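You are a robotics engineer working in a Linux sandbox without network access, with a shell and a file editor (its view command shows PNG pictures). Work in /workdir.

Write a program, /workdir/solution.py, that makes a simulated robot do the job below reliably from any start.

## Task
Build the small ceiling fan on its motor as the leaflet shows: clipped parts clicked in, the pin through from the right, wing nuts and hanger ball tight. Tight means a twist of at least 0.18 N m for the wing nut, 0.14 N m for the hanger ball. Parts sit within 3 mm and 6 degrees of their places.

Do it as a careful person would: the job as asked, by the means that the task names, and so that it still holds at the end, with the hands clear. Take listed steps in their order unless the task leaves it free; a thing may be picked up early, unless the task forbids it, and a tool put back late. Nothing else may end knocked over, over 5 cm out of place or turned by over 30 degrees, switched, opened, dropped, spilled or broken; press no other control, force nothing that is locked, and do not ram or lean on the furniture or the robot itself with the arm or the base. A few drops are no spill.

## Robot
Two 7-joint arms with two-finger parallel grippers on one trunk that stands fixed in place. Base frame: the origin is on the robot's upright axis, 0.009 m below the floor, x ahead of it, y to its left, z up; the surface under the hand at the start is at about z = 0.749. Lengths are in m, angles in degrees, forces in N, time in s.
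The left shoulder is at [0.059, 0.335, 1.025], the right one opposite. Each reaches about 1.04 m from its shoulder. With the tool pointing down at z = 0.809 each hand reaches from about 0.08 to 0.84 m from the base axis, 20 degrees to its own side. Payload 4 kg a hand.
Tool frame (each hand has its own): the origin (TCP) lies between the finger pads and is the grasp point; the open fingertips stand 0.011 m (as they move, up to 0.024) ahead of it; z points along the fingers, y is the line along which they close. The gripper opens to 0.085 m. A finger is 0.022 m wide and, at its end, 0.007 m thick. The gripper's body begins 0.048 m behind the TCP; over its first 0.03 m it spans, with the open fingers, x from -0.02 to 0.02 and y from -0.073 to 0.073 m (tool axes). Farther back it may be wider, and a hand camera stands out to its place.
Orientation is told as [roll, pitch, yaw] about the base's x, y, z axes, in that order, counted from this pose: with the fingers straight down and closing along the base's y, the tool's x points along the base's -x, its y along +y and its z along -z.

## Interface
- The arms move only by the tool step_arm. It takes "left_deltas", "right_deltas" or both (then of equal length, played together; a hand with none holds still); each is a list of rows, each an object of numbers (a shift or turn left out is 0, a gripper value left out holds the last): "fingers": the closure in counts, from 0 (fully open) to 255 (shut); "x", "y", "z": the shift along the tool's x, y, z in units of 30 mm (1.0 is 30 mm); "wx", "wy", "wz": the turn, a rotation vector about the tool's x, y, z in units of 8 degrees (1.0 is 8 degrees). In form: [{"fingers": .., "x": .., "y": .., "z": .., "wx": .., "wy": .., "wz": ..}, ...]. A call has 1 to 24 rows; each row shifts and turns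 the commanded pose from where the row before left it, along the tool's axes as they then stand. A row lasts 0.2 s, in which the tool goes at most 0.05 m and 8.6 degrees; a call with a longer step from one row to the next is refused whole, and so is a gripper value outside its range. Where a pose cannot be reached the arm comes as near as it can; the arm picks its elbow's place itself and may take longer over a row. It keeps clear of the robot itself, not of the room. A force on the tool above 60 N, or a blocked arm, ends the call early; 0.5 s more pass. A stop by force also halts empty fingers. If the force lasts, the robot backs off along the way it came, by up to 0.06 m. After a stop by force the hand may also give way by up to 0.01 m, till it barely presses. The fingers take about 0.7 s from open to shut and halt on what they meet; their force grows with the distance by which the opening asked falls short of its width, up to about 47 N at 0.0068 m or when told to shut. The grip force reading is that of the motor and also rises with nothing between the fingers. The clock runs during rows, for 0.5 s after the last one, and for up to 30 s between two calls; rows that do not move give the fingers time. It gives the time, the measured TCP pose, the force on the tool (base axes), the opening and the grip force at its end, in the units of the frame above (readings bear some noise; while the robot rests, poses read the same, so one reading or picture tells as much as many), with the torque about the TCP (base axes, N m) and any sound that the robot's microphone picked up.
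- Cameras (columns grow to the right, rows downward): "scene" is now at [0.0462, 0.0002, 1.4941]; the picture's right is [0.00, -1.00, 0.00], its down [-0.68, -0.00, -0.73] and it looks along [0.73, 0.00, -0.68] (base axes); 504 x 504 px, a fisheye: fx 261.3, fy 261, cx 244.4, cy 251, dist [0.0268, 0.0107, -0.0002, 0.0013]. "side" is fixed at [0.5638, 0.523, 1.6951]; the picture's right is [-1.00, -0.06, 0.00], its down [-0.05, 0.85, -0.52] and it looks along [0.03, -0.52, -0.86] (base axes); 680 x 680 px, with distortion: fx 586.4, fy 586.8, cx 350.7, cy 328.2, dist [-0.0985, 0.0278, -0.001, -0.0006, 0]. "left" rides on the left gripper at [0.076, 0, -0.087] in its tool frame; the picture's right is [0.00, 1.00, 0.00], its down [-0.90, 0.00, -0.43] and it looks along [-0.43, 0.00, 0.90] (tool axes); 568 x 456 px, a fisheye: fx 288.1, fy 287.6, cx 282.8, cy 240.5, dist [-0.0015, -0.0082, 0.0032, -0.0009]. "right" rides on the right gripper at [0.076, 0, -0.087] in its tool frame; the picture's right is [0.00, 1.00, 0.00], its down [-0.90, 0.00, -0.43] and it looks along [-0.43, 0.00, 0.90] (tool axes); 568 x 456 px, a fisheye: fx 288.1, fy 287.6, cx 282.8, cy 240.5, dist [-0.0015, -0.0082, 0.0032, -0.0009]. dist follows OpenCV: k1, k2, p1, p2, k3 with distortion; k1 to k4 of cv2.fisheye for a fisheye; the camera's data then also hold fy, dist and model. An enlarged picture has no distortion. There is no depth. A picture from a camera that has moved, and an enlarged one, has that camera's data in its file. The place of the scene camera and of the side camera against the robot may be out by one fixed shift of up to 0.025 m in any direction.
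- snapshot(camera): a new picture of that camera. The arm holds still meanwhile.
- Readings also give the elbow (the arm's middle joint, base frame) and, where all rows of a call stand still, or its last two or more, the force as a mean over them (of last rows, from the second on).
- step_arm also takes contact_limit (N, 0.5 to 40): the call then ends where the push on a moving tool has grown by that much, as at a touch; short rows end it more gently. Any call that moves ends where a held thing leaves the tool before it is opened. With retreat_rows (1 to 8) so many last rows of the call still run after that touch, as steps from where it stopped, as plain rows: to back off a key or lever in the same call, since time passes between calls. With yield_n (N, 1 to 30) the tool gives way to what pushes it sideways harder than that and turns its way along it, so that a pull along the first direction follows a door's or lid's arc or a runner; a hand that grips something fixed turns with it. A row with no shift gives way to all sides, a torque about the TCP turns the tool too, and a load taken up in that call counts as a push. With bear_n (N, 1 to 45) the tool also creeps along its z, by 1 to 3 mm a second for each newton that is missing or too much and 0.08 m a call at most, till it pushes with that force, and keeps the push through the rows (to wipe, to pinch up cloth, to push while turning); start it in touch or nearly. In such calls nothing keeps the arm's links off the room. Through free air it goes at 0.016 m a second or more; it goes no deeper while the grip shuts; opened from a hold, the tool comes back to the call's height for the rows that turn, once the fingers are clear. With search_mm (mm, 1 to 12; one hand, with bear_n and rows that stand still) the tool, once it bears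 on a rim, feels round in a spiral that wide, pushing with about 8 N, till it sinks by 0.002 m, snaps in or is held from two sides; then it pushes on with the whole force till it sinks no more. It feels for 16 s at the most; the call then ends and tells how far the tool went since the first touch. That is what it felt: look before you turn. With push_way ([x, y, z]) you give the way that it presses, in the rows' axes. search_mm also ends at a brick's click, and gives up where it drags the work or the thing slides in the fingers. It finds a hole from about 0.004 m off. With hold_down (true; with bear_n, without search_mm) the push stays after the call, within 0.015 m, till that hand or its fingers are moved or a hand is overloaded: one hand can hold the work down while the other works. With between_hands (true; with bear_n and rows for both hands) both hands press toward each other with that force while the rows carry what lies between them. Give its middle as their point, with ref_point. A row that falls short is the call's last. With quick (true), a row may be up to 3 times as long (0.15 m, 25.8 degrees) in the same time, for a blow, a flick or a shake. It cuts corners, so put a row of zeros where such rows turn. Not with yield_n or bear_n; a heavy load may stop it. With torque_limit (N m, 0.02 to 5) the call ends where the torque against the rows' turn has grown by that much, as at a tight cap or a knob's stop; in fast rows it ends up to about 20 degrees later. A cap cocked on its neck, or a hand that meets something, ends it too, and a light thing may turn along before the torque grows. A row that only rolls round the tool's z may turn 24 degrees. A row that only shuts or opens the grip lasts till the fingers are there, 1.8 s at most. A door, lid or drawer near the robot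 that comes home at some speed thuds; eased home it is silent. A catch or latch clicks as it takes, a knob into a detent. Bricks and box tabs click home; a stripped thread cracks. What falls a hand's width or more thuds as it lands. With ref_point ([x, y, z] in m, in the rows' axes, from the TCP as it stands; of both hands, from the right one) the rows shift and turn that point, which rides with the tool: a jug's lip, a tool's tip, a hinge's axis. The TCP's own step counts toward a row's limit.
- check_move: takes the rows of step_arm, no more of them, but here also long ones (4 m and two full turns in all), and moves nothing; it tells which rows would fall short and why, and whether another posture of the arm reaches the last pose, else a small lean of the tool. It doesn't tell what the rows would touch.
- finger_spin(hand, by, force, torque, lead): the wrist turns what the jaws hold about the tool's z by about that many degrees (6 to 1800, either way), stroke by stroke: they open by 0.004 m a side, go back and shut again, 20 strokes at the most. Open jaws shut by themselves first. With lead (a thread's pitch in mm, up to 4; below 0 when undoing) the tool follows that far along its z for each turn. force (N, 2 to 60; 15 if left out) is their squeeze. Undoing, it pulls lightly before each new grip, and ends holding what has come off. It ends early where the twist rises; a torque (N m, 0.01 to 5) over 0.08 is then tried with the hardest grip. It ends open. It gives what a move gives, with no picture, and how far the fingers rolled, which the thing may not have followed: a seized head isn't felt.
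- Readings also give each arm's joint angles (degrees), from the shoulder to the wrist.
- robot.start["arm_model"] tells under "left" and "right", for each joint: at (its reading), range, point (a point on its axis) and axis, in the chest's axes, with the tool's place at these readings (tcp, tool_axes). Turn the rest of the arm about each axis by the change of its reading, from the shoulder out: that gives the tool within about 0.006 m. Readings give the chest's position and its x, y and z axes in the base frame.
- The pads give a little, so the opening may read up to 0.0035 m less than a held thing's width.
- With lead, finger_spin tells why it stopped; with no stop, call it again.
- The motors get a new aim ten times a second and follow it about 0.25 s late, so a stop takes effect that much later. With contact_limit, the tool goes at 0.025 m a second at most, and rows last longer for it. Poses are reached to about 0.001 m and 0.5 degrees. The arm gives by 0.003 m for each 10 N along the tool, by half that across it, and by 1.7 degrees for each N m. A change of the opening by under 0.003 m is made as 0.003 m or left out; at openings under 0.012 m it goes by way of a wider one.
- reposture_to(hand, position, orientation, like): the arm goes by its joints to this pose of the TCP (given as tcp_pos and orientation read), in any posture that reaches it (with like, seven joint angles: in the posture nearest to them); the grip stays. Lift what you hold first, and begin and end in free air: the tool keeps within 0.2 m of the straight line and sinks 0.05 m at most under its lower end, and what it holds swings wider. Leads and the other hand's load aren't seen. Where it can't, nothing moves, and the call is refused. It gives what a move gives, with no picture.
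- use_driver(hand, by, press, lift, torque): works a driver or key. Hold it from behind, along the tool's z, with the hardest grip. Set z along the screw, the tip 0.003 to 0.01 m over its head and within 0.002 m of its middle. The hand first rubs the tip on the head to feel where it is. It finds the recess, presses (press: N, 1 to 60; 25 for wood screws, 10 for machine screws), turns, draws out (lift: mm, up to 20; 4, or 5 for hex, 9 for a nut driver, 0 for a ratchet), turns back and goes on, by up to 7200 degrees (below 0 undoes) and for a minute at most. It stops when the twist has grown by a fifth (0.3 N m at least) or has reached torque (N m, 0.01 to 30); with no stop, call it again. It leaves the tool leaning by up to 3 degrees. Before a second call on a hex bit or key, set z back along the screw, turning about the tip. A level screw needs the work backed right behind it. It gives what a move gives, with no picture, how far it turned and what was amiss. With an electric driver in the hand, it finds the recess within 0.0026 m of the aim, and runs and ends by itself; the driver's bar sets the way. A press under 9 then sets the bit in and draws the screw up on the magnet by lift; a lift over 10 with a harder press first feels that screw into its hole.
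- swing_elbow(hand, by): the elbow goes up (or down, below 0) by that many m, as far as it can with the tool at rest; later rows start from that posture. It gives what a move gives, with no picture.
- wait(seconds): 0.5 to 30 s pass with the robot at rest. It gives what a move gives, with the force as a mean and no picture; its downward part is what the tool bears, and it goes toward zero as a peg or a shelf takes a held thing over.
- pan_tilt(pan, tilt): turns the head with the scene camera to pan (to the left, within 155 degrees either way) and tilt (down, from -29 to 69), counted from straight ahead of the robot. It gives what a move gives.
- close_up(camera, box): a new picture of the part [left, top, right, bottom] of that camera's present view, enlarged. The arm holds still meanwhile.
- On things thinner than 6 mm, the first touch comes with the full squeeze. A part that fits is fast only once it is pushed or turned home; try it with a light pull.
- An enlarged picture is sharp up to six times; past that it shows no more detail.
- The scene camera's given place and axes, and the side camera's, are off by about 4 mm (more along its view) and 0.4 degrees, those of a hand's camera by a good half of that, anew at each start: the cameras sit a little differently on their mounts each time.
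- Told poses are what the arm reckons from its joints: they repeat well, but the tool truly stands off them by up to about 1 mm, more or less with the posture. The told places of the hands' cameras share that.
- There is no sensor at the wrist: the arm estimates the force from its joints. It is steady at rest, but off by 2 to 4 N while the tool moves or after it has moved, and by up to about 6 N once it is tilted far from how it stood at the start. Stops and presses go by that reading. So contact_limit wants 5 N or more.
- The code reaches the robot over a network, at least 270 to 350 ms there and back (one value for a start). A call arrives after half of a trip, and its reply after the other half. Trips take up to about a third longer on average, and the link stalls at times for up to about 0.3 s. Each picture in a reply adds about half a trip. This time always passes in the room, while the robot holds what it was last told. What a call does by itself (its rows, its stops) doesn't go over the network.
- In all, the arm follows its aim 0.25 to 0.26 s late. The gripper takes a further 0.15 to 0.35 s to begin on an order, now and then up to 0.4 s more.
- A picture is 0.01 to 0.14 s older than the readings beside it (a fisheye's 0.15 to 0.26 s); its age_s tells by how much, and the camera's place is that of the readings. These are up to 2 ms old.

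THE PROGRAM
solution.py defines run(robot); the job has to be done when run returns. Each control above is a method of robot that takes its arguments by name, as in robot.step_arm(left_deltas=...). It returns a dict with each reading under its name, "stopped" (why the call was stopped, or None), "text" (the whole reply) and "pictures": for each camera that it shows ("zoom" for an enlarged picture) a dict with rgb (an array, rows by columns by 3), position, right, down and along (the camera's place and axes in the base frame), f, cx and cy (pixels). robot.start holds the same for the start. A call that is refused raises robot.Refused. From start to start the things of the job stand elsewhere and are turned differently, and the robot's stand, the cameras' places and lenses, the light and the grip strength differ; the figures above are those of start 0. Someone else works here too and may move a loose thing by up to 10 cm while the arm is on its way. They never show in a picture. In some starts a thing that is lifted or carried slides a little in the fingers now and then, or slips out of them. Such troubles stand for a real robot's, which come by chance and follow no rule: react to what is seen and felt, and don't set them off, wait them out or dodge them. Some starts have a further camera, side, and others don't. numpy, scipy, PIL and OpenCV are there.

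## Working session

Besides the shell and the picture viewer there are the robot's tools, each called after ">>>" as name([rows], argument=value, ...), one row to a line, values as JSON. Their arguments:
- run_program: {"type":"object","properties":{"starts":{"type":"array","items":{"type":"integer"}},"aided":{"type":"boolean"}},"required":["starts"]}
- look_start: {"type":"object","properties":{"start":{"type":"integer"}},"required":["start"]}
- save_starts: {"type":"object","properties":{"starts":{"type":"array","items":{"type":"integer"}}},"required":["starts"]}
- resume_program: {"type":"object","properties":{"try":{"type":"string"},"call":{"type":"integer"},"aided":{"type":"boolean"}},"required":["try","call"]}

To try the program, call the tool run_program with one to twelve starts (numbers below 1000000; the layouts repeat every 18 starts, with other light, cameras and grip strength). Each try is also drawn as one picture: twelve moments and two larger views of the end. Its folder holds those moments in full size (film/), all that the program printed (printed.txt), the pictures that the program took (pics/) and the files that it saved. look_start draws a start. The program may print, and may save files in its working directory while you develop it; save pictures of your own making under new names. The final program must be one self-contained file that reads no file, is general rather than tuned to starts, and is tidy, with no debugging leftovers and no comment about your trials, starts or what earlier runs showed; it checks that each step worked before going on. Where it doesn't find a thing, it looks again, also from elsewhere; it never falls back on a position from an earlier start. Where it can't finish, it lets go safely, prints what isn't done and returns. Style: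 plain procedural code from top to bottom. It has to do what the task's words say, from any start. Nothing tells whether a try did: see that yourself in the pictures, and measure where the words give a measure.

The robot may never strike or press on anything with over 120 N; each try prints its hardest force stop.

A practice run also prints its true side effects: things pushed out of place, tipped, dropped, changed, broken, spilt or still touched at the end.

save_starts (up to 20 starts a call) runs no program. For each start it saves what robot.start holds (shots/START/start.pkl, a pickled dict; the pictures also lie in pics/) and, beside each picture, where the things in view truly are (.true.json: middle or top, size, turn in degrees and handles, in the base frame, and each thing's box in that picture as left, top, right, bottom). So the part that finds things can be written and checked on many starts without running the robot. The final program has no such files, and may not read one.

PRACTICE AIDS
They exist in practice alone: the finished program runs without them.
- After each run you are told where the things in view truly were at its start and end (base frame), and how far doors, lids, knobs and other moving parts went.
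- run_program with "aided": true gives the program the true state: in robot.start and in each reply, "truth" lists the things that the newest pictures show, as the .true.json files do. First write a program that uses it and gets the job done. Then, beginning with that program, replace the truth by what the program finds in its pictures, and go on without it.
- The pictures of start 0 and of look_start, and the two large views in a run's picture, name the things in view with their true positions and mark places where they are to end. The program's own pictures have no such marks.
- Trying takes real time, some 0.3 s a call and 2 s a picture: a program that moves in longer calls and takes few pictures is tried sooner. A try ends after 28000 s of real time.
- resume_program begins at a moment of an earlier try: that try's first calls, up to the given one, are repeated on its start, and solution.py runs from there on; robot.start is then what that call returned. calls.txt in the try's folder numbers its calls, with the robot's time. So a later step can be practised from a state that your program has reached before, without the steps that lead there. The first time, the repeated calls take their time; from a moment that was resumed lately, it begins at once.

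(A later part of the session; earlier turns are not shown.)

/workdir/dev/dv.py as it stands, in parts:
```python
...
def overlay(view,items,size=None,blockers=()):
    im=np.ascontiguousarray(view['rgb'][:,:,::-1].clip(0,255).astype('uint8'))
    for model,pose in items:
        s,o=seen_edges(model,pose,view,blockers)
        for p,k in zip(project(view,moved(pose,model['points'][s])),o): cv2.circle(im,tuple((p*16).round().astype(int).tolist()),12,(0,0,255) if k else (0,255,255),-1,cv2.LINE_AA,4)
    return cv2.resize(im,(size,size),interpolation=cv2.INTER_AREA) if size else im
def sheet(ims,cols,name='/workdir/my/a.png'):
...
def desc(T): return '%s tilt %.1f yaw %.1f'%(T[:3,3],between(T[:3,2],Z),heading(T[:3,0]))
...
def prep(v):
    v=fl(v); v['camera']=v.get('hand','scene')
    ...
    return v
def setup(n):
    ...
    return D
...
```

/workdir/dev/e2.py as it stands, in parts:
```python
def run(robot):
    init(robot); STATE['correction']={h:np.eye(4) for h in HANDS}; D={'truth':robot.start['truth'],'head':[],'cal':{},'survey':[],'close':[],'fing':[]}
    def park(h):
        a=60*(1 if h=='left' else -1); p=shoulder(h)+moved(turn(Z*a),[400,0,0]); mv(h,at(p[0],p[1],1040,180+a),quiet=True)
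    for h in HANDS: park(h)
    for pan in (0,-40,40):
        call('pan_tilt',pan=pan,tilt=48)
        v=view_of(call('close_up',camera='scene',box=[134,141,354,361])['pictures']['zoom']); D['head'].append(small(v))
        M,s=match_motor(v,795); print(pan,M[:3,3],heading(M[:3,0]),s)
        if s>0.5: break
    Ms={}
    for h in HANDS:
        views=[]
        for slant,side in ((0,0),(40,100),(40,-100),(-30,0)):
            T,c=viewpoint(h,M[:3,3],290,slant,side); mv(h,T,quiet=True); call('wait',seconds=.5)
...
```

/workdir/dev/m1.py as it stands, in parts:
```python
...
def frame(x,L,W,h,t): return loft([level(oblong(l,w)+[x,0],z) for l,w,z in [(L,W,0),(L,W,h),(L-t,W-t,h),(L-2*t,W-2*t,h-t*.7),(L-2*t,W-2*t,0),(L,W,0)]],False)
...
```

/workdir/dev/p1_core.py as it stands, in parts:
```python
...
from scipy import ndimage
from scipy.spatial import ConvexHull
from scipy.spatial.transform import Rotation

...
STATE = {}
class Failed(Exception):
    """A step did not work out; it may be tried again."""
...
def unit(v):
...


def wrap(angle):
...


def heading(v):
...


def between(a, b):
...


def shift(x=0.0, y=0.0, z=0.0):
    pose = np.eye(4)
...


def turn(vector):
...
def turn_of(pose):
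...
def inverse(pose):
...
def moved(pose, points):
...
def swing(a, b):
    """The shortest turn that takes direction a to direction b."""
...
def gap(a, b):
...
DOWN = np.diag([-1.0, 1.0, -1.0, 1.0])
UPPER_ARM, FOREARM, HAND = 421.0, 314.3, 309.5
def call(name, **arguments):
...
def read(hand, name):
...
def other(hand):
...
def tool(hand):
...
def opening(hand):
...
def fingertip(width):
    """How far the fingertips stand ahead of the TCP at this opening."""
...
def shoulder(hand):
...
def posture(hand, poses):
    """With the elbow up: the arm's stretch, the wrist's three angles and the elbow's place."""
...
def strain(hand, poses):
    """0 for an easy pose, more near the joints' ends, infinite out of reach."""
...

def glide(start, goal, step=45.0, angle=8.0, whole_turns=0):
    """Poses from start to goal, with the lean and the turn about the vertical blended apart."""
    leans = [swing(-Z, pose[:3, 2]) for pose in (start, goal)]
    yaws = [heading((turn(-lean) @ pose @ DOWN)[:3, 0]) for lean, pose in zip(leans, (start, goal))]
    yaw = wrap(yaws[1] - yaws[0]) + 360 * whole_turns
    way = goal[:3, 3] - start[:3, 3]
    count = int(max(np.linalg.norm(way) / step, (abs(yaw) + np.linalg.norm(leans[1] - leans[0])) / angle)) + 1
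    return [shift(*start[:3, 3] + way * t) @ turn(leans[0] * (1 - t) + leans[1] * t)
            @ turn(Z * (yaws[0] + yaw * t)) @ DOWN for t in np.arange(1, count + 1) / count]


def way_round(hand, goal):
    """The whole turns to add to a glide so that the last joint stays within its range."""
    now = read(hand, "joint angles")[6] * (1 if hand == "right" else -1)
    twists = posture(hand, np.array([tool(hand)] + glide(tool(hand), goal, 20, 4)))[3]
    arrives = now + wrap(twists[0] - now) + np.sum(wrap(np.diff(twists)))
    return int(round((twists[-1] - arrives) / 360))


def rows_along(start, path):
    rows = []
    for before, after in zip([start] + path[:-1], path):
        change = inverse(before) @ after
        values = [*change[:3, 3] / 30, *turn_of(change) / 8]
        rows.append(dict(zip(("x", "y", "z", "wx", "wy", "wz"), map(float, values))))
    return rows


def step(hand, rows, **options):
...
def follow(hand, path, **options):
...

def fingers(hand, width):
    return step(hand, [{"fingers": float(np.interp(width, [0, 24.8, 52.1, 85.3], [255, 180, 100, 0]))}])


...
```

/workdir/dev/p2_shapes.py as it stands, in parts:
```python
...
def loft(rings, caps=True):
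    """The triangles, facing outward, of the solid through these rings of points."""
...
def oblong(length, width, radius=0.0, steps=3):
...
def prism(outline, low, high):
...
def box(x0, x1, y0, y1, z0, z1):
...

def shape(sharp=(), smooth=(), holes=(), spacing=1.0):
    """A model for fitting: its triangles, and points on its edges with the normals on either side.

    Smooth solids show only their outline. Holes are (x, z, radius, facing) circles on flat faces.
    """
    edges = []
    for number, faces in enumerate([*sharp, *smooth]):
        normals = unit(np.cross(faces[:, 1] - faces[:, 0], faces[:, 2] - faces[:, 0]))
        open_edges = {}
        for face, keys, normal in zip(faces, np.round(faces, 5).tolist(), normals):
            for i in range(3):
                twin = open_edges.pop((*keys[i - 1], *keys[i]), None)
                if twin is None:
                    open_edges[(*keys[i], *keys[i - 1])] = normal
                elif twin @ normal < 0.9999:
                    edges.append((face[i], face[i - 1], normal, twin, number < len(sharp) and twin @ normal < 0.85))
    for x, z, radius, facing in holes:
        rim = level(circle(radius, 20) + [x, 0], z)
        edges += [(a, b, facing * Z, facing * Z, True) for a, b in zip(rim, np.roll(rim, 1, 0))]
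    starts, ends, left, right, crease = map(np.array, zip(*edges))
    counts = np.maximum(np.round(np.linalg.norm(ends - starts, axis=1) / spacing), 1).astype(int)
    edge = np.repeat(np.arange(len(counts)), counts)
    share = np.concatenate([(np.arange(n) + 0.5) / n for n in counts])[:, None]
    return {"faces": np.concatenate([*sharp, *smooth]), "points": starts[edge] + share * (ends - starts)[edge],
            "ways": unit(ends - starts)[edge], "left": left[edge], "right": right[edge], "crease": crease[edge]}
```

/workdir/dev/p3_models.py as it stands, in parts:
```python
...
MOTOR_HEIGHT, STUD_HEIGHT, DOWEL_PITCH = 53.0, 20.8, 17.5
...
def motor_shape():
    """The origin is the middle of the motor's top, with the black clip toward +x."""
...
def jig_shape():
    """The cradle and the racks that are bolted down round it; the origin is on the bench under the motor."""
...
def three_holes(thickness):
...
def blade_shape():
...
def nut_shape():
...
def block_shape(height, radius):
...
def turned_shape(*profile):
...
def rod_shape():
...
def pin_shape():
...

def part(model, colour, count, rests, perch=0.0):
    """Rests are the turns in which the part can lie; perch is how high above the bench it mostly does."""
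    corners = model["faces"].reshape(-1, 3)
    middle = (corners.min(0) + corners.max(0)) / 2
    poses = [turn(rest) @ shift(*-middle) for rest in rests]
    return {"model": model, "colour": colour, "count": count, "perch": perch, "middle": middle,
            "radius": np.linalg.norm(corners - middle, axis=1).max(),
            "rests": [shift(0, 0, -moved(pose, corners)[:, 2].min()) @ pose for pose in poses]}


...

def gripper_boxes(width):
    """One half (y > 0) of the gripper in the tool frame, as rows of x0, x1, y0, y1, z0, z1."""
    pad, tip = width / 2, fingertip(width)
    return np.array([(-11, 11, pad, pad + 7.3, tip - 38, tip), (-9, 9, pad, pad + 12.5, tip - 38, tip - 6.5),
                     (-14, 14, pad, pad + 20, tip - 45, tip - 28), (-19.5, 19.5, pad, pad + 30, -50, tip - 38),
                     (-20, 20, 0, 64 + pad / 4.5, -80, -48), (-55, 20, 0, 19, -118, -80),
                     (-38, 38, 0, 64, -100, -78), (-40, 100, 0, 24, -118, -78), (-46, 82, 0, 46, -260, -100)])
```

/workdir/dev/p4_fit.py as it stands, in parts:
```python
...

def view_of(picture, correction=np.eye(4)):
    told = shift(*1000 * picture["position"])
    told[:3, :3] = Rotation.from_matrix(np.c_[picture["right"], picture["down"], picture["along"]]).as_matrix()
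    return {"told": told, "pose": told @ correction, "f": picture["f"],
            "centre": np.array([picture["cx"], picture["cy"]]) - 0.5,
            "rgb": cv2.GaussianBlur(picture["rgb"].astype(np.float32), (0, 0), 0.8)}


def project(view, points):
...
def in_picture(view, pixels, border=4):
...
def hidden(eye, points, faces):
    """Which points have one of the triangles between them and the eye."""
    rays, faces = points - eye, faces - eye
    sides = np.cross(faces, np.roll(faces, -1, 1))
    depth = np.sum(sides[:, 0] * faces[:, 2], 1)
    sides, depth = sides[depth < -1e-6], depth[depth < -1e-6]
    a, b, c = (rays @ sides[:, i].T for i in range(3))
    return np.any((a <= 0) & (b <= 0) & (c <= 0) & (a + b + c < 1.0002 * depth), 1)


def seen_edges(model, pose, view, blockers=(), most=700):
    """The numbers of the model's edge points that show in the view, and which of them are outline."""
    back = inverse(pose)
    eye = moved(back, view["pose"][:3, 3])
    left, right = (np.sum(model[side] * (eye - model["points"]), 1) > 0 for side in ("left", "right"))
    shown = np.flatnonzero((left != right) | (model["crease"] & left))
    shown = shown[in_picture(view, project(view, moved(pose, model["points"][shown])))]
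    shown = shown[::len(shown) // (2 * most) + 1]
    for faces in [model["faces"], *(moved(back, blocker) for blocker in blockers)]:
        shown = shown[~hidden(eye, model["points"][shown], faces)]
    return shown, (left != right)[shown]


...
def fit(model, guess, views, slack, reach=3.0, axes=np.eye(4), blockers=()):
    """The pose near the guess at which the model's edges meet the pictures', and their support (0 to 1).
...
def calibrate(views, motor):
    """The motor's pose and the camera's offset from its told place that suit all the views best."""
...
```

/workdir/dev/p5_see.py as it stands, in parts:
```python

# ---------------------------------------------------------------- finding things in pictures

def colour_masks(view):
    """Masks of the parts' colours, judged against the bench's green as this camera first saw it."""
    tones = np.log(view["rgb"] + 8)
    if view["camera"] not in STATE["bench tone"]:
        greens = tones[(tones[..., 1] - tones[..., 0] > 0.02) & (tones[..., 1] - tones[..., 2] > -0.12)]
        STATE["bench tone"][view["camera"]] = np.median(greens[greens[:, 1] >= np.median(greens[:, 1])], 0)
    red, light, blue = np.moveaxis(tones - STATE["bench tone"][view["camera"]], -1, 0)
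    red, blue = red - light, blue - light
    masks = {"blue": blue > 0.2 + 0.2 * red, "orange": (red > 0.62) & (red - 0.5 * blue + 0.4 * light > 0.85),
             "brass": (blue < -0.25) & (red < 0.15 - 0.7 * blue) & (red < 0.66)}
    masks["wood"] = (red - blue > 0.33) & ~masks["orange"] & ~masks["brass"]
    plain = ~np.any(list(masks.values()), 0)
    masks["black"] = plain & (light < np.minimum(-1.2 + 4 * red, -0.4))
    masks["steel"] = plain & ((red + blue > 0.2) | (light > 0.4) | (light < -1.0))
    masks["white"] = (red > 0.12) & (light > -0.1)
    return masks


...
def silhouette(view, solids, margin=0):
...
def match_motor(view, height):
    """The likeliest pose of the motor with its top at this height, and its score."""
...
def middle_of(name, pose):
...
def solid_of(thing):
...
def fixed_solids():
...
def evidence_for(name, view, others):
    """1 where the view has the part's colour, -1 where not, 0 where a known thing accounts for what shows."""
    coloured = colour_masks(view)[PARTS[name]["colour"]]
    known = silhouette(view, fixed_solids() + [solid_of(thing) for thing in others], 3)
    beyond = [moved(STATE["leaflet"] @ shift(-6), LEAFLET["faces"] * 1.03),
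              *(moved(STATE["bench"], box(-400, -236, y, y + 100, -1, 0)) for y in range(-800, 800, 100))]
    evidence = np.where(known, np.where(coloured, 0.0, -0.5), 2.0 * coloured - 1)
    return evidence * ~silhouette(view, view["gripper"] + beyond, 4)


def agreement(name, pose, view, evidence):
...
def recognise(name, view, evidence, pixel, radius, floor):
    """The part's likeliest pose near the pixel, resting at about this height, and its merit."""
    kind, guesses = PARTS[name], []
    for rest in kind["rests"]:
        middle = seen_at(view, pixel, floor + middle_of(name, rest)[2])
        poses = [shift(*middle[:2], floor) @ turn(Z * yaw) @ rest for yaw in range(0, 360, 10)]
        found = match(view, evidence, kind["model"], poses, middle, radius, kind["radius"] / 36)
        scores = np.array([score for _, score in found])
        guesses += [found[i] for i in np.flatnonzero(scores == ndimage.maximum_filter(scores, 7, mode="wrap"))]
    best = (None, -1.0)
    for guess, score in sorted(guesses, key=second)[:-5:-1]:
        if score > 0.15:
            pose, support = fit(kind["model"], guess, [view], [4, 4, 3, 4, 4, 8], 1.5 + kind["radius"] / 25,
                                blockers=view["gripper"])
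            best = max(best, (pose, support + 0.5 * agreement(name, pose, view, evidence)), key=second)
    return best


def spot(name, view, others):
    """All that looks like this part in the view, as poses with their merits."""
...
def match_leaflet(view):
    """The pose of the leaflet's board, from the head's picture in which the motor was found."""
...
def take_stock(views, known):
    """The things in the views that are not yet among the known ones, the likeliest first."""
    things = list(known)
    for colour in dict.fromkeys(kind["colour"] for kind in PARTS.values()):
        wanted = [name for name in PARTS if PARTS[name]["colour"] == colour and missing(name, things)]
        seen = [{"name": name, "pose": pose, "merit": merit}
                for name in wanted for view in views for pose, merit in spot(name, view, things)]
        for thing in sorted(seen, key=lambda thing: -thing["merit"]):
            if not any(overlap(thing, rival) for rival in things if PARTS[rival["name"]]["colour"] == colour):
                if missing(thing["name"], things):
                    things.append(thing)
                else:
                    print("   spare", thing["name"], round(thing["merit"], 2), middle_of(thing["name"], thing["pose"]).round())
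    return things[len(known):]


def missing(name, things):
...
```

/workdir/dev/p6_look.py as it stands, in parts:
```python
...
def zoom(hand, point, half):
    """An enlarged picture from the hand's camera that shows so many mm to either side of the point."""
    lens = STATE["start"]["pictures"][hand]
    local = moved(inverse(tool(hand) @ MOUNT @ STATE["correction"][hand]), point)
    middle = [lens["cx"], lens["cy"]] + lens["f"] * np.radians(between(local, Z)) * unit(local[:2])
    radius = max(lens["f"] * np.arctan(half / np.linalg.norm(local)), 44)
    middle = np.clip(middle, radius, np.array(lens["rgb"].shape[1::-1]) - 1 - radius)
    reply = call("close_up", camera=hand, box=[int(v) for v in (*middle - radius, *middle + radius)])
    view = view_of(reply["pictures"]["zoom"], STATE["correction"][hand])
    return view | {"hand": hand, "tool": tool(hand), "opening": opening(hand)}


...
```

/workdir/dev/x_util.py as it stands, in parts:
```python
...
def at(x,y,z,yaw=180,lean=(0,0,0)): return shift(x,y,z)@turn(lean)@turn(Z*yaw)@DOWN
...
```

```bash
cd /workdir/dev; df -h /workdir | tail -1; python3 - <<'E'
s=open('p1_core.py').read()
a=s.index('def glide'); b=s.index('def rows_along')
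s=s[:a]+'''def line(start, goal, pace=45.0):
    """Poses on the straight way to the goal, no more than one row apart."""
    distance, angle = gap(start, goal)
    count = int(max(distance / pace, angle / 8.3)) + 1
    return [shift(*(goal - start)[:3, 3] * t) @ start @ turn(turn_of(inverse(start) @ goal) * t)
            for t in np.arange(1, count + 1) / count]


def to_polar(hand, pose, twist):
    """A pose as the wrist's bearing and range from the shoulder, the height, two leans and the roll."""
    wrist = moved(pose, -HAND * Z) - shoulder(hand)
    local = turn(-Z * heading(wrist)) @ pose
    lean = swing(-Z, local[:3, 2])
    roll = heading((turn(-lean) @ local)[:3, 0])
    return np.array([heading(wrist), np.hypot(*wrist[:2]), pose[2, 3], *lean[:2], twist + wrap(roll - twist)])


def from_polar(hand, values):
    """The reverse, drawn in toward the shoulder where the arm would be too short."""
    bearing, span, height, lean_x, lean_y, roll = values
    pose = turn([lean_x, lean_y, 0]) @ turn(Z * (roll + 180)) @ DOWN
    rise = height - HAND * pose[2, 2] - shoulder(hand)[2]
    wrist = shift(min(span, np.sqrt(732 ** 2 - rise ** 2)), 0, rise)
    return shift(*shoulder(hand)) @ turn(Z * bearing) @ wrist @ pose @ shift(0, 0, HAND)


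def within_reach(hand, pose):
    return from_polar(hand, to_polar(hand, pose, 0))


'''+s[b:]
s=s.replace('''def fingers(hand, width):
    return step(hand, [{"fingers": float(np.interp(width, [0, 24.8, 52.1, 85.3], [255, 180, 100, 0]))}])
''','''def reach(hand, goal, tolerance=0.35):
    """Goes straight to a pose nearby and makes up for what the arm falls short."""
    for _ in range(3):
        distance, angle = gap(tool(hand), goal)
        if distance < tolerance and angle < 2 * tolerance:
            return
        if stopped := follow(hand, line(tool(hand), goal, 15))["stopped"]:
            raise Failed(stopped)
    if gap(tool(hand), goal)[0] > 2.5 + tolerance:
        raise Failed("the arm fell short")


def jaws(width):
    return {"fingers": float(np.interp(width, [0, 24.8, 52.1, 85.3], [255, 180, 100, 0]))}


def fingers(hand, width):
    return step(hand, [jaws(width)])
''').replace("from scipy.spatial import ConvexHull\n","")
open('p1_core.py','w').write(s)

s=open('p2_shapes.py').read()
s=s.replace('def shape(','''def cloud_on(faces, spacing):
    """Points all over the triangles, about this far apart."""
    points = []
    for face in faces:
        count = int(1.5 * np.linalg.norm(face - np.roll(face, 1, 0), axis=1).max() / spacing) + 1
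        i, j = np.triu_indices(count + 1)
        points.append(np.c_[i, j - i, count - j] @ face / count)
    points = np.concatenate([faces.reshape(-1, 3), *points])
    return points[np.unique(np.round(points / spacing) @ [1, 2e3, 4e6], return_index=True)[1]]


def shape(''').replace('''    return {"faces": np.concatenate([*sharp, *smooth]), "points": starts[edge] + share * (ends - starts)[edge],
            "ways": unit(ends - starts)[edge], "left": left[edge], "right": right[edge], "crease": crease[edge]}''','''    faces = np.concatenate([*sharp, *smooth])
    return {"faces": faces, "cloud": cloud_on(faces, 1.6 * spacing), "ways": unit(ends - starts)[edge],
            "points": starts[edge] + share * (ends - starts)[edge],
            "left": left[edge], "right": right[edge], "crease": crease[edge]}''')
open('p2_shapes.py','w').write(s)

s=open('p3_models.py').read()
a=s.index('def part('); b=s.index('def gripper_boxes')
s=s[:a]+'''def grips(anchor, width, leans, depths, spins=(0,), cost=0.0, seats=True, corners=True):
    """Grips that close along the anchor's y, leaning about it, with the fingertips so deep past it.

    With corners, the anchor may also lie near a corner of the pads. Only grips that seat may fit the part.
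    """
    return [{"pose": turn(Z * spin) @ anchor @ turn(Y * lean) @ turn(Z * flip) @ DOWN
             @ shift(side * (11 - depth), 0, depth - fingertip(width)),
             "width": width, "seats": seats, "cost": cost + 4 / depth + 0.3 * abs(side)}
            for spin in spins for lean in leans for flip in (0, 180) for depth in depths
            for side in ((0, -1, 1) if corners else (0,))]


def part(model, colour, count, rests, holds, perch=0.0):
    """Rests are the turns in which the part can lie; perch is how high above the bench it mostly does."""
    corners = model["faces"].reshape(-1, 3)
    middle = (corners.min(0) + corners.max(0)) / 2
    poses = [turn(rest) @ shift(*-middle) for rest in rests]
    return {"model": model, "colour": colour, "count": count, "perch": perch, "middle": middle,
            "radius": np.linalg.norm(corners - middle, axis=1).max(),
            "grips": {key: np.array([hold[key] for hold in holds]) for key in holds[0]},
            "rests": [shift(0, 0, -moved(pose, corners)[:, 2].min()) @ pose for pose in poses]}


def span(limit, pitch=10):
    return range(-limit, limit + 1, pitch)


MOTOR, JIG = motor_shape(), jig_shape()
LEAFLET = shape([loft([[(0, y, 0), (220, y, 0), (150, y, 260)] for y in (-210, 210)])], spacing=6)
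UPRIGHT, LYING, INVERTED = Y * 0, Y * 90, Y * 180
PARTS = {
    "blade": part(
        blade_shape(), "wood", 4, [X * -6], perch=8,
        holds=[hold for x in (17, 0, -14) for hold in grips(shift(x, 0, 4.5), 44, span(50), (3, 8), cost=(17 - x) / 40)]
        + grips(shift(128, 0, 4.5) @ turn(X * 9), 74, span(50), (3,), cost=1, seats=False)
        + [hold for skew in (-24, -12, 12, 24) for hold in grips(shift(8, 0, 4.5) @ turn(Z * skew), 44, span(50), (3,),
                                                                 cost=abs(skew) / 5, seats=False)]),
    "yoke cover": part(
        turned_shape((44.55, 0), (44.55, 30), (17.05, 44.2), (17.05, 55.3), (11.25, 55.3), (11.25, 42), (41.5, 28),
                     (41.5, 0)), "blue", 1, [UPRIGHT],
        grips(shift(0, 0, 52), 34, span(40), (5,), range(0, 180, 15), corners=False)),
    "canopy": part(
        turned_shape((11.6, 0), (22, 0), (43.9, 13.55), (48.05, 33.75), (45, 33.75), (41.6, 15.8), (21.7, 3),
                     (11.6, 3)), "blue", 1, [UPRIGHT],
        grips(shift(0, 45.8, 30) @ turn(X * -11), 4, span(20), (10,), range(0, 360, 15), corners=False)),
    "downrod": part(
        rod_shape(), "blue", 1, [UPRIGHT], perch=6,
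        holds=grips(shift(0, 0, 98), 21, span(30), (14,), range(0, 180, 30), corners=False)),
    "clamp": part(
        shape([prism(oblong(49.8, 22, 8, 5), 0, 6)], holes=three_holes(6)), "blue", 4, [UPRIGHT], perch=14,
        holds=grips(shift(0, 0, 5.5), 22, span(40, 5), (3, 4.5))
        + grips(shift(0, 0, 5.5) @ turn(Z * 90), 50, span(40, 5), (3, 4.5), cost=0.5)),
    "hanger ball": part(
        turned_shape((6.35, 0), (11.9, 0), (17.4, 5), (20, 12.2), (20, 24), (6.35, 24)), "black", 1, [UPRIGHT],
        grips(shift(0, 0, 18), 40, span(30), (8,), range(0, 180, 15), corners=False)),
    "capacitor": part(
        block_shape(21.9, 0.9), "black", 1, [LYING, UPRIGHT], grips(shift(0, 0, 17), 26, span(130), (3, 8))),
    "terminal block": part(
        block_shape(19.05, 1.2), "orange", 1, [LYING, UPRIGHT], grips(shift(0, 0, 16), 26, span(130), (3, 8))),
    "pin": part(pin_shape(), "brass", 1, [UPRIGHT], grips(shift(-7), 12.6, span(60), (3.5, 5))),
    "wing nut": part(nut_shape(), "steel", 4, [LYING, UPRIGHT], grips(shift(0, 0, 14), 31, span(150), (3.8, 5.5, 9))),
}


'''+s[b:].replace("-260, -100","-340, -100")+'''

def gripper_solid(width):
    return np.concatenate([box(x0, x1, side * y0, side * y1, z0, z1)
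                           for x0, x1, y0, y1, z0, z1 in gripper_boxes(width)[:5] for side in (1, -1)])


def gripper_points(width, count=2):
    return np.array([(x, side * y, z) for x0, x1, y0, y1, z0, z1 in gripper_boxes(width) for side in (1, -1)
                     for x in np.linspace(x0, x1, count) for y in (y0, y1) for z in np.linspace(z0, z1, count)])
'''
open('p3_models.py','w').write(s)

s=open('p5_see.py').read()
s=s.replace('''    coloured = colour_masks(view)[PARTS[name]["colour"]]
    known = silhouette(view, fixed_solids() + [solid_of(thing) for thing in others], 3)
''','''    colour = PARTS[name]["colour"]
    coloured, solids = colour_masks(view)[colour], fixed_solids() + [solid_of(thing) for thing in others]
    hues = ["blue", "steel", *(PARTS[thing["name"]]["colour"] for thing in others)]
    alike = [solid for solid, hue in zip(solids, hues) if hue in LOOKS_LIKE[colour]]
''').replace('''np.where(known, np.where(coloured, 0.0, -0.5), 2.0 * coloured - 1)''','''np.where(coloured, 1.0 - silhouette(view, alike, 3), 0.5 * silhouette(view, solids) - 1)''')
s=s.replace('def colour_masks','''LOOKS_LIKE = {"wood": ["wood"], "blue": ["blue"], "orange": ["blue", "wood"], "brass": ["wood", "orange"],
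              "black": ["blue", "steel", "black"], "steel": ["blue", "steel", "black", "wood", "orange", "brass"]}


def colour_masks''')
s=s.replace('''                if missing(thing["name"], things):
                    things.append(thing)
                else:
                    print("   spare", thing["name"], round(thing["merit"], 2), middle_of(thing["name"], thing["pose"]).round())
''','''                things += [thing] if missing(thing["name"], things) else []
''').replace('"merit": merit}','"merit": merit, "fitted": False, "sure": False}')
open('p5_see.py','w').write(s)
E
rm p6_look.py
cat > p6_move.py <<'E'


# ---------------------------------------------------------------- moving clear of things

def all_but(thing):
    return [rival for rival in STATE["things"] if rival is not thing]


def cloud_of(name, pose):
    return moved(pose, PARTS[name]["model"]["cloud"])


def obstacles(things):
    fixed = [moved(STATE[key], model["cloud"]) for key, model in (("motor", MOTOR), ("bench", JIG), ("leaflet", LEAFLET))]
    return np.concatenate(fixed + [cloud_of(thing["name"], thing["pose"]) for thing in things])


def height_map(points, spread):
    """A function that tells how high the points rise within the spread of any places."""
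    def cells(places):
        return tuple(np.moveaxis(np.clip(places[..., :2] / 5 + 300, 0, 599).astype(int), -1, 0))

    heights = np.full((600, 600), STATE["bench"][2, 3], np.float32)
    np.maximum.at(heights, cells(points), points[:, 2].astype(np.float32))
    heights = cv2.dilate(heights, cv2.getStructuringElement(cv2.MORPH_ELLIPSE, (2 * int(spread / 5) + 1,) * 2))
    return lambda places: heights[cells(places)]


def room(points, pose, width, most=10.0):
    """How near the gripper comes to any of the points, up to the given distance."""
    local, boxes = moved(inverse(pose), points), gripper_boxes(width)
    local[:, 1] = abs(local[:, 1])
    lows, highs = boxes[:, 0::2], boxes[:, 1::2]
    local = local[np.all((local > lows.min(0) - most) & (local < highs.max(0) + most), 1)][:, None]
    return np.sqrt(np.sum((local - np.clip(local, lows, highs)) ** 2, 2).min(initial=most ** 2))


def travel(hand, goal, then=()):
    """Swings the arm round its shoulder to the goal, over all that stands between, and on along further poses."""
    load = STATE["load"]
    body = gripper_points(opening(hand), 5)
    if load:
        body = np.concatenate([body, cloud_of(load["name"], inverse(load["grip"]))[::7]])
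    twist = read(hand, "joint angles")[6] * (1 if hand == "right" else -1)
    start, end = to_polar(hand, tool(hand), twist), to_polar(hand, goal, posture(hand, goal)[3])
    course = np.linspace(start, end, 80)
    if "bench" in STATE:
        points = np.array([moved(from_polar(hand, values), body) for values in course])
        lifts = (height_map(obstacles(all_but(load)), 20)(points) + 20 - points[..., 2]).max(1)
        course[:, 2] = np.maximum(course[:, 2], (course[:, 2] + lifts)[lifts > 0].max(initial=0))
    poses = [from_polar(hand, values) for values in course]
    path = line(tool(hand), poses[0])
    for pose, following in zip(poses, poses[1:]):
        if len(line(path[-1], following)) > 1:
            path += line(path[-1], pose)
    for pose in (poses[-1], goal, *then):
        path += line(path[-1], within_reach(hand, pose), 35)
    if stopped := follow(hand, path + path[-1:])["stopped"]:
        raise Failed(stopped)
    if max(gap(tool(hand), path[-1])) > 5:
        raise Failed("the arm fell short")


def park(hand):
    facing = heading(STATE["bench"][:3, 0]) if "bench" in STATE else 0
    goal = from_polar(hand, [facing + (70 if hand == "left" else -70), 420, 1040, 0, 0, 0])
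    if gap(tool(hand), goal)[0] > 70:
        travel(hand, goal)


# ---------------------------------------------------------------- looking

MOUNT = shift(76, 0, -87) @ turn(Y * -25.36) @ turn(Z * 90)


def zoom(hand, point, half):
    """An enlarged picture from the hand's camera that shows so many mm to either side of the point."""
    lens = STATE["start"]["pictures"][hand]
    local = moved(inverse(tool(hand) @ MOUNT @ STATE["correction"][hand]), point)
    middle = [lens["cx"], lens["cy"]] + lens["f"] * np.radians(between(local, Z)) * unit(local[:2])
    radius = np.clip(lens["f"] * np.arctan(half / np.linalg.norm(local)), 44, 160)
    middle = np.clip(middle, radius, np.array(lens["rgb"].shape[1::-1]) - 1 - radius)
    reply = call("close_up", camera=hand, box=[int(v) for v in (*middle - radius, *middle + radius)])
    view = view_of(reply["pictures"]["zoom"], STATE["correction"][hand])
    return view | {"camera": hand, "gripper": [moved(tool(hand), gripper_solid(opening(hand)))]}


OUTLOOKS = np.array([(slant, side, aside) for slant in span(55, 5) for side in span(120, 15) for aside in (0, 10, 20)])
STANCES = np.array([turn(Z * side) @ turn(Y * (slant + aside)) @ turn(Z * 90) @ DOWN for slant, side, aside in OUTLOOKS])
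SIGHTLINES = np.array([(turn(Z * side) @ turn(Y * slant))[:3, 2] for slant, side, _ in OUTLOOKS])


def sightline(slant, bearing):
    """The direction from a thing to a camera, with the bearing counted in the bench's frame."""
    return (STATE["bench"] @ turn(Z * bearing) @ turn(Y * slant))[:3, 2]


def viewpoint(hand, point, distance, direction=Z):
    """An easy, safe pose from which the camera sees the point from about this direction, and its cost."""
    outward = turn(Z * heading(point - shoulder(hand)))
    poses = STANCES.copy()
    poses[:, :3, 3] = SIGHTLINES * distance
    poses = shift(*point) @ outward @ poses @ inverse(MOUNT)
    costs = (strain(hand, poses) + (between(moved(outward, SIGHTLINES), direction) / 15) ** 2
             + np.sum((OUTLOOKS[:, 1:] / [110, 30]) ** 2, 1))
    points = obstacles(STATE["things"])[::3]
    for index in np.argsort(costs)[:np.isfinite(costs).sum()]:
        pose = poses[index]
        if moved(pose, gripper_points(85))[:, 2].min() > STATE["bench"][2, 3] + 40 and room(points, pose, 85, 26) > 25:
            return pose, costs[index]
    return None, np.inf


def look(hand, point, distance, half, direction=Z):
    pose, _ = viewpoint(hand, point, distance, direction)
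    if pose is None:
        raise Failed("no place to look from")
    park(other(hand))
    if opening(hand) < 80:
        fingers(hand, 85)
    travel(hand, pose)
    return zoom(hand, point, half)


def nearer_hand(point):
    """The hand that looks at this point more easily, with a liking for the one that is already out."""
    return min(STATE["hands"], key=lambda hand: np.linalg.norm(point - shoulder(hand))
               + 0.4 * np.linalg.norm(point - tool(hand)[:3, 3]))


def set_motor(pose):
    STATE["motor"], STATE["bench"] = pose, pose @ shift(0, 0, -MOTOR_HEIGHT)


def find_motor():
    """Looks round with the head till it sees the motor."""
    for pan, tilt in ((0, 48), (-40, 48), (40, 48), (-20, 40), (20, 40), (-75, 48), (75, 48), (0, 56)):
        call("pan_tilt", pan=pan, tilt=tilt)
        picture = call("close_up", camera="scene", box=[134, 141, 354, 361])["pictures"]["zoom"]
        view = view_of(picture) | {"camera": ("scene", pan, tilt)}
        motor, score = match_motor(view, 795)
        if score > 0.45:
            set_motor(motor)
            STATE["leaflet"] = match_leaflet(view)
            return view
    raise Failed("the motor is nowhere in sight")


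def measure_motor(hand):
    """Looks at the motor from four sides, which also tells how the hand's camera truly sits."""
    views = [look(hand, STATE["motor"][:3, 3], 290, 160)]
    heights = STATE["motor"][2, 3] + np.array(span(30))
    motor, _ = max((match_motor(views[0], height) for height in heights), key=second)
    motor, _ = fit(MOTOR, motor, views, [9, 9, 20, 0.3, 0.3, 5], 4)
    views += [look(hand, motor[:3, 3], 290, 115, sightline(*way)) for way in ((40, 95), (30, 180), (40, -95))]
    motor, correction, support = calibrate(views, motor)
    if support < 0.25:
        raise Failed("the motor could not be measured")
    STATE["correction"][hand] = correction
    return motor


def survey(direction=Z):
    """Pictures of the whole bench; the things in them that were not known are added."""
    places = [moved(STATE["bench"], [x * way + 30, y, 0]) for y, way in zip(range(400, -501, -225), (1, -1, 1, -1, 1))
              for x in (-150, 0, 150)]
    views = [look(nearer_hand(place), place, 420, 190, direction) for place in places]
    STATE["leaflet"], _ = fit(LEAFLET, STATE["leaflet"] @ shift(-5), views, [15, 15, 0.01, 0.01, 0.01, 3], 20)
    STATE["things"] += take_stock(views, STATE["things"])
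    for thing in STATE["things"]:
        if not thing["fitted"] and not thing["sure"]:
            refit(thing, views)


def refit(thing, views, slack=(4, 4, 6, 6, 6, 6), reach=4.0):
    """Fits the thing anew to those of the views that show it, and gives the support."""
    name, middle = thing["name"], middle_of(thing["name"], thing["pose"])
    views = sorted((view for view in views if in_picture(view, project(view, middle))),
                   key=lambda view: np.linalg.norm(view["pose"][:3, 3] - middle))[:4] or views[:1]
    blockers = fixed_solids() + [solid_of(rival) for rival in all_but(thing)]
    thing["pose"], support = fit(PARTS[name]["model"], thing["pose"], views, slack, reach, blockers=blockers)
    return support
E
python3 - <<'E'
s=open('p4_fit.py').read()
s=s.replace('''    rays, faces = points - eye, faces - eye
''','''    rays, faces = points - eye, faces - eye
    axis = unit(rays.sum(0))
    across = np.array([np.cross(axis, X + Y), np.cross(axis, X - Y)]).T
    seen, spots = (v @ across / np.maximum(v @ axis, 1)[..., None] for v in (rays, faces))
    faces = faces[np.all((spots.min(1) < seen.max(0, initial=-9)) & (spots.max(1) > seen.min(0, initial=9)), 1)]
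''').replace('for blocker in blockers)]:','for blocker in (*view["gripper"], *blockers))]:').replace('"f": picture["f"],','"f": picture["f"], "gripper": [],')
open('p4_fit.py','w').write(s)
s=open('p5_see.py').read()
s=s.replace(''' / 25,
                                blockers=view["gripper"])''',' / 25)')
open('p5_see.py','w').write(s)
E
cat > /tmp/a.py <<'E'
import time; t=time.time()
exec(open('/workdir/dev/dv.py').read()); print(time.time()-t,{k:(len(p['grips']['cost']),len(p['model']['cloud'])) for k,p in PARTS.items()},len(JIG['cloud']),len(MOTOR['cloud']))
ims=[]
for n in (0,4,10):
  D=setup(n); STATE['leaflet']=pickle.load(open('/workdir/my/things%d.pkl'%n,'rb'))[1]
  for v in D['survey'][:4]:
    v=prep(v); T=STATE['bench']@shift(-35,-245,6); e=evidence_for('downrod',v,[]); m=PARTS['downrod']['model']
    T2,s=fit(m,T,[v],[2,2,1,1,1,1],2); print(n,s,agreement('downrod',T,v,e),[(desc(inverse(STATE['bench'])@p),q) for p,q in spot('downrod',v,[])])
    if n==0: ims+=[overlay(v,[(m,T)],400),cv2.resize(np.dstack([e*127+128]*3).astype('uint8'),(400,400))]
sheet(ims,4)
E
python3 /tmp/a.py
```

```text
/dev/vda        252G  2.5G   79G   3% /
0.7568175792694092 {'blade': (726, 4442), 'yoke cover': (216, 3332), 'canopy': (240, 2628), 'downrod': (84, 1343), 'clamp': (408, 1194), 'hanger ball': (168, 660), 'capacitor': (324, 930), 'terminal block': (324, 834), 'pin': (156, 674), 'wing nut': (558, 585)} 17690 9394
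0 0.0 0.0 [('[-149.97 -370.2     7.  ] tilt 0.6 yaw -67.6', np.float64(0.7050957961261765)), ('[-184.49 -412.88    6.22] tilt 0.8 yaw 15.9', np.float64(0.6846472493558333)), ('[-173.59 -363.25    5.87] tilt 0.5 yaw -55.1', np.float64(0.517342382442325)), ('[-193.62 -379.78    6.54] tilt 0.4 yaw -70.0', np.float64(0.42677233190369024))]
0 0.0 0.0 [('[ 124.44 -377.1     7.43] tilt 2.0 yaw 178.2', np.float64(0.5121218683337532)), ('[ 126.49 -419.59    8.14] tilt 1.8 yaw -139.1', np.float64(0.46757786254376454))]
0 0.48129576122909123 0.39321450906816763 [('[-172.76 -187.33    6.44] tilt 4.1 yaw -66.9', np.float64(0.6988161594895872)), ('[-118.46 -210.03    5.97] tilt 0.9 yaw -122.5', np.float64(0.6753628518134814)), ('[-133.03 -186.09    5.81] tilt 2.4 yaw 149.6', np.float64(0.541668565000647)), ('[ -33.43 -246.69    6.63] tilt 1.3 yaw 41.2', np.float64(0.6979879829528643)), ('[-132.37 -225.14    5.87] tilt 1.7 yaw 22.5', np.float64(0.45503651820217905))]
0 0.0 0.0 [('[ 123.68 -218.86    6.32] tilt 1.3 yaw 164.9', np.float64(0.4425548992454116)), ('[ 115.7  -291.34    6.76] tilt 2.5 yaw 171.7', np.float64(0.4409281001956776))]
4 0.0 0.0 [('[-166.2  -427.18    7.03] tilt 2.1 yaw 102.9', np.float64(0.7117455694271366)), ('[-121.32 -399.58    7.16] tilt 2.8 yaw -27.1', np.float64(0.7527941876371943)), ('[-137.38 -425.73    6.08] tilt 3.4 yaw 23.1', np.float64(0.6694032606874507)), ('[-153.41 -379.07    6.08] tilt 1.1 yaw 104.5', np.float64(0.500311516866222)), ('[-170.23 -392.87    6.12] tilt 0.9 yaw -21.3', np.float64(0.5070733413488983))]
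4 0.0 0.0 []
4 0.452147017964366 0.34575142675967024 [('[-173.06 -203.36    6.67] tilt 4.5 yaw 116.6', np.float64(0.6414943769326701)), ('[-116.42 -221.73    6.31] tilt 0.7 yaw 130.0', np.float64(0.6317612919540939)), ('[-133.28 -199.91    6.14] tilt 0.9 yaw -49.8', np.float64(0.5303272244893019)), ('[ 100.8  -242.54    6.06] tilt 8.2 yaw 51.2', np.float64(0.5789134899258125)), ('[ -38.45 -241.99    6.22] tilt 1.9 yaw -4.4', np.float64(0.5522769520729499))]
4 0.0 0.0 [('[ 129.81 -250.65    5.94] tilt 3.0 yaw 54.5', np.float64(0.42829253610731927))]
10 0.0 -0.0 [('[-163.89 -313.04    5.51] tilt 2.0 yaw 146.4', np.float64(0.5606818981406615)), ('[ -90.93 -511.59    5.41] tilt 0.7 yaw 78.0', np.float64(0.49871519565639955)), ('[-139.92 -486.47    5.54] tilt 2.2 yaw 77.7', np.float64(0.7089724943359845)), ('[-117.97 -479.86    5.39] tilt 2.6 yaw 25.7', np.float64(0.6396518898660194)), ('[-148.13 -305.21    6.58] tilt 4.8 yaw 78.8', np.float64(0.4448866082490085)), ('[ 103.89 -407.59    6.04] tilt 4.9 yaw 86.9', np.float64(0.5191963358030551))]
10 0.0 0.0 []
10 0.4875021679794605 0.4502055011065444 [('[-168.61 -249.3     7.59] tilt 3.7 yaw -91.5', np.float64(0.5122117853679871)), ('[-113.89 -257.92    5.85] tilt 1.8 yaw -49.9', np.float64(0.556795831657754)), ('[ -34.29 -245.82    7.56] tilt 1.1 yaw 169.2', np.float64(0.7355530943291242)), ('[-133.23 -230.95    5.97] tilt 0.9 yaw 89.9', np.float64(0.4013822336341033))]
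10 0.0 0.0 []
```

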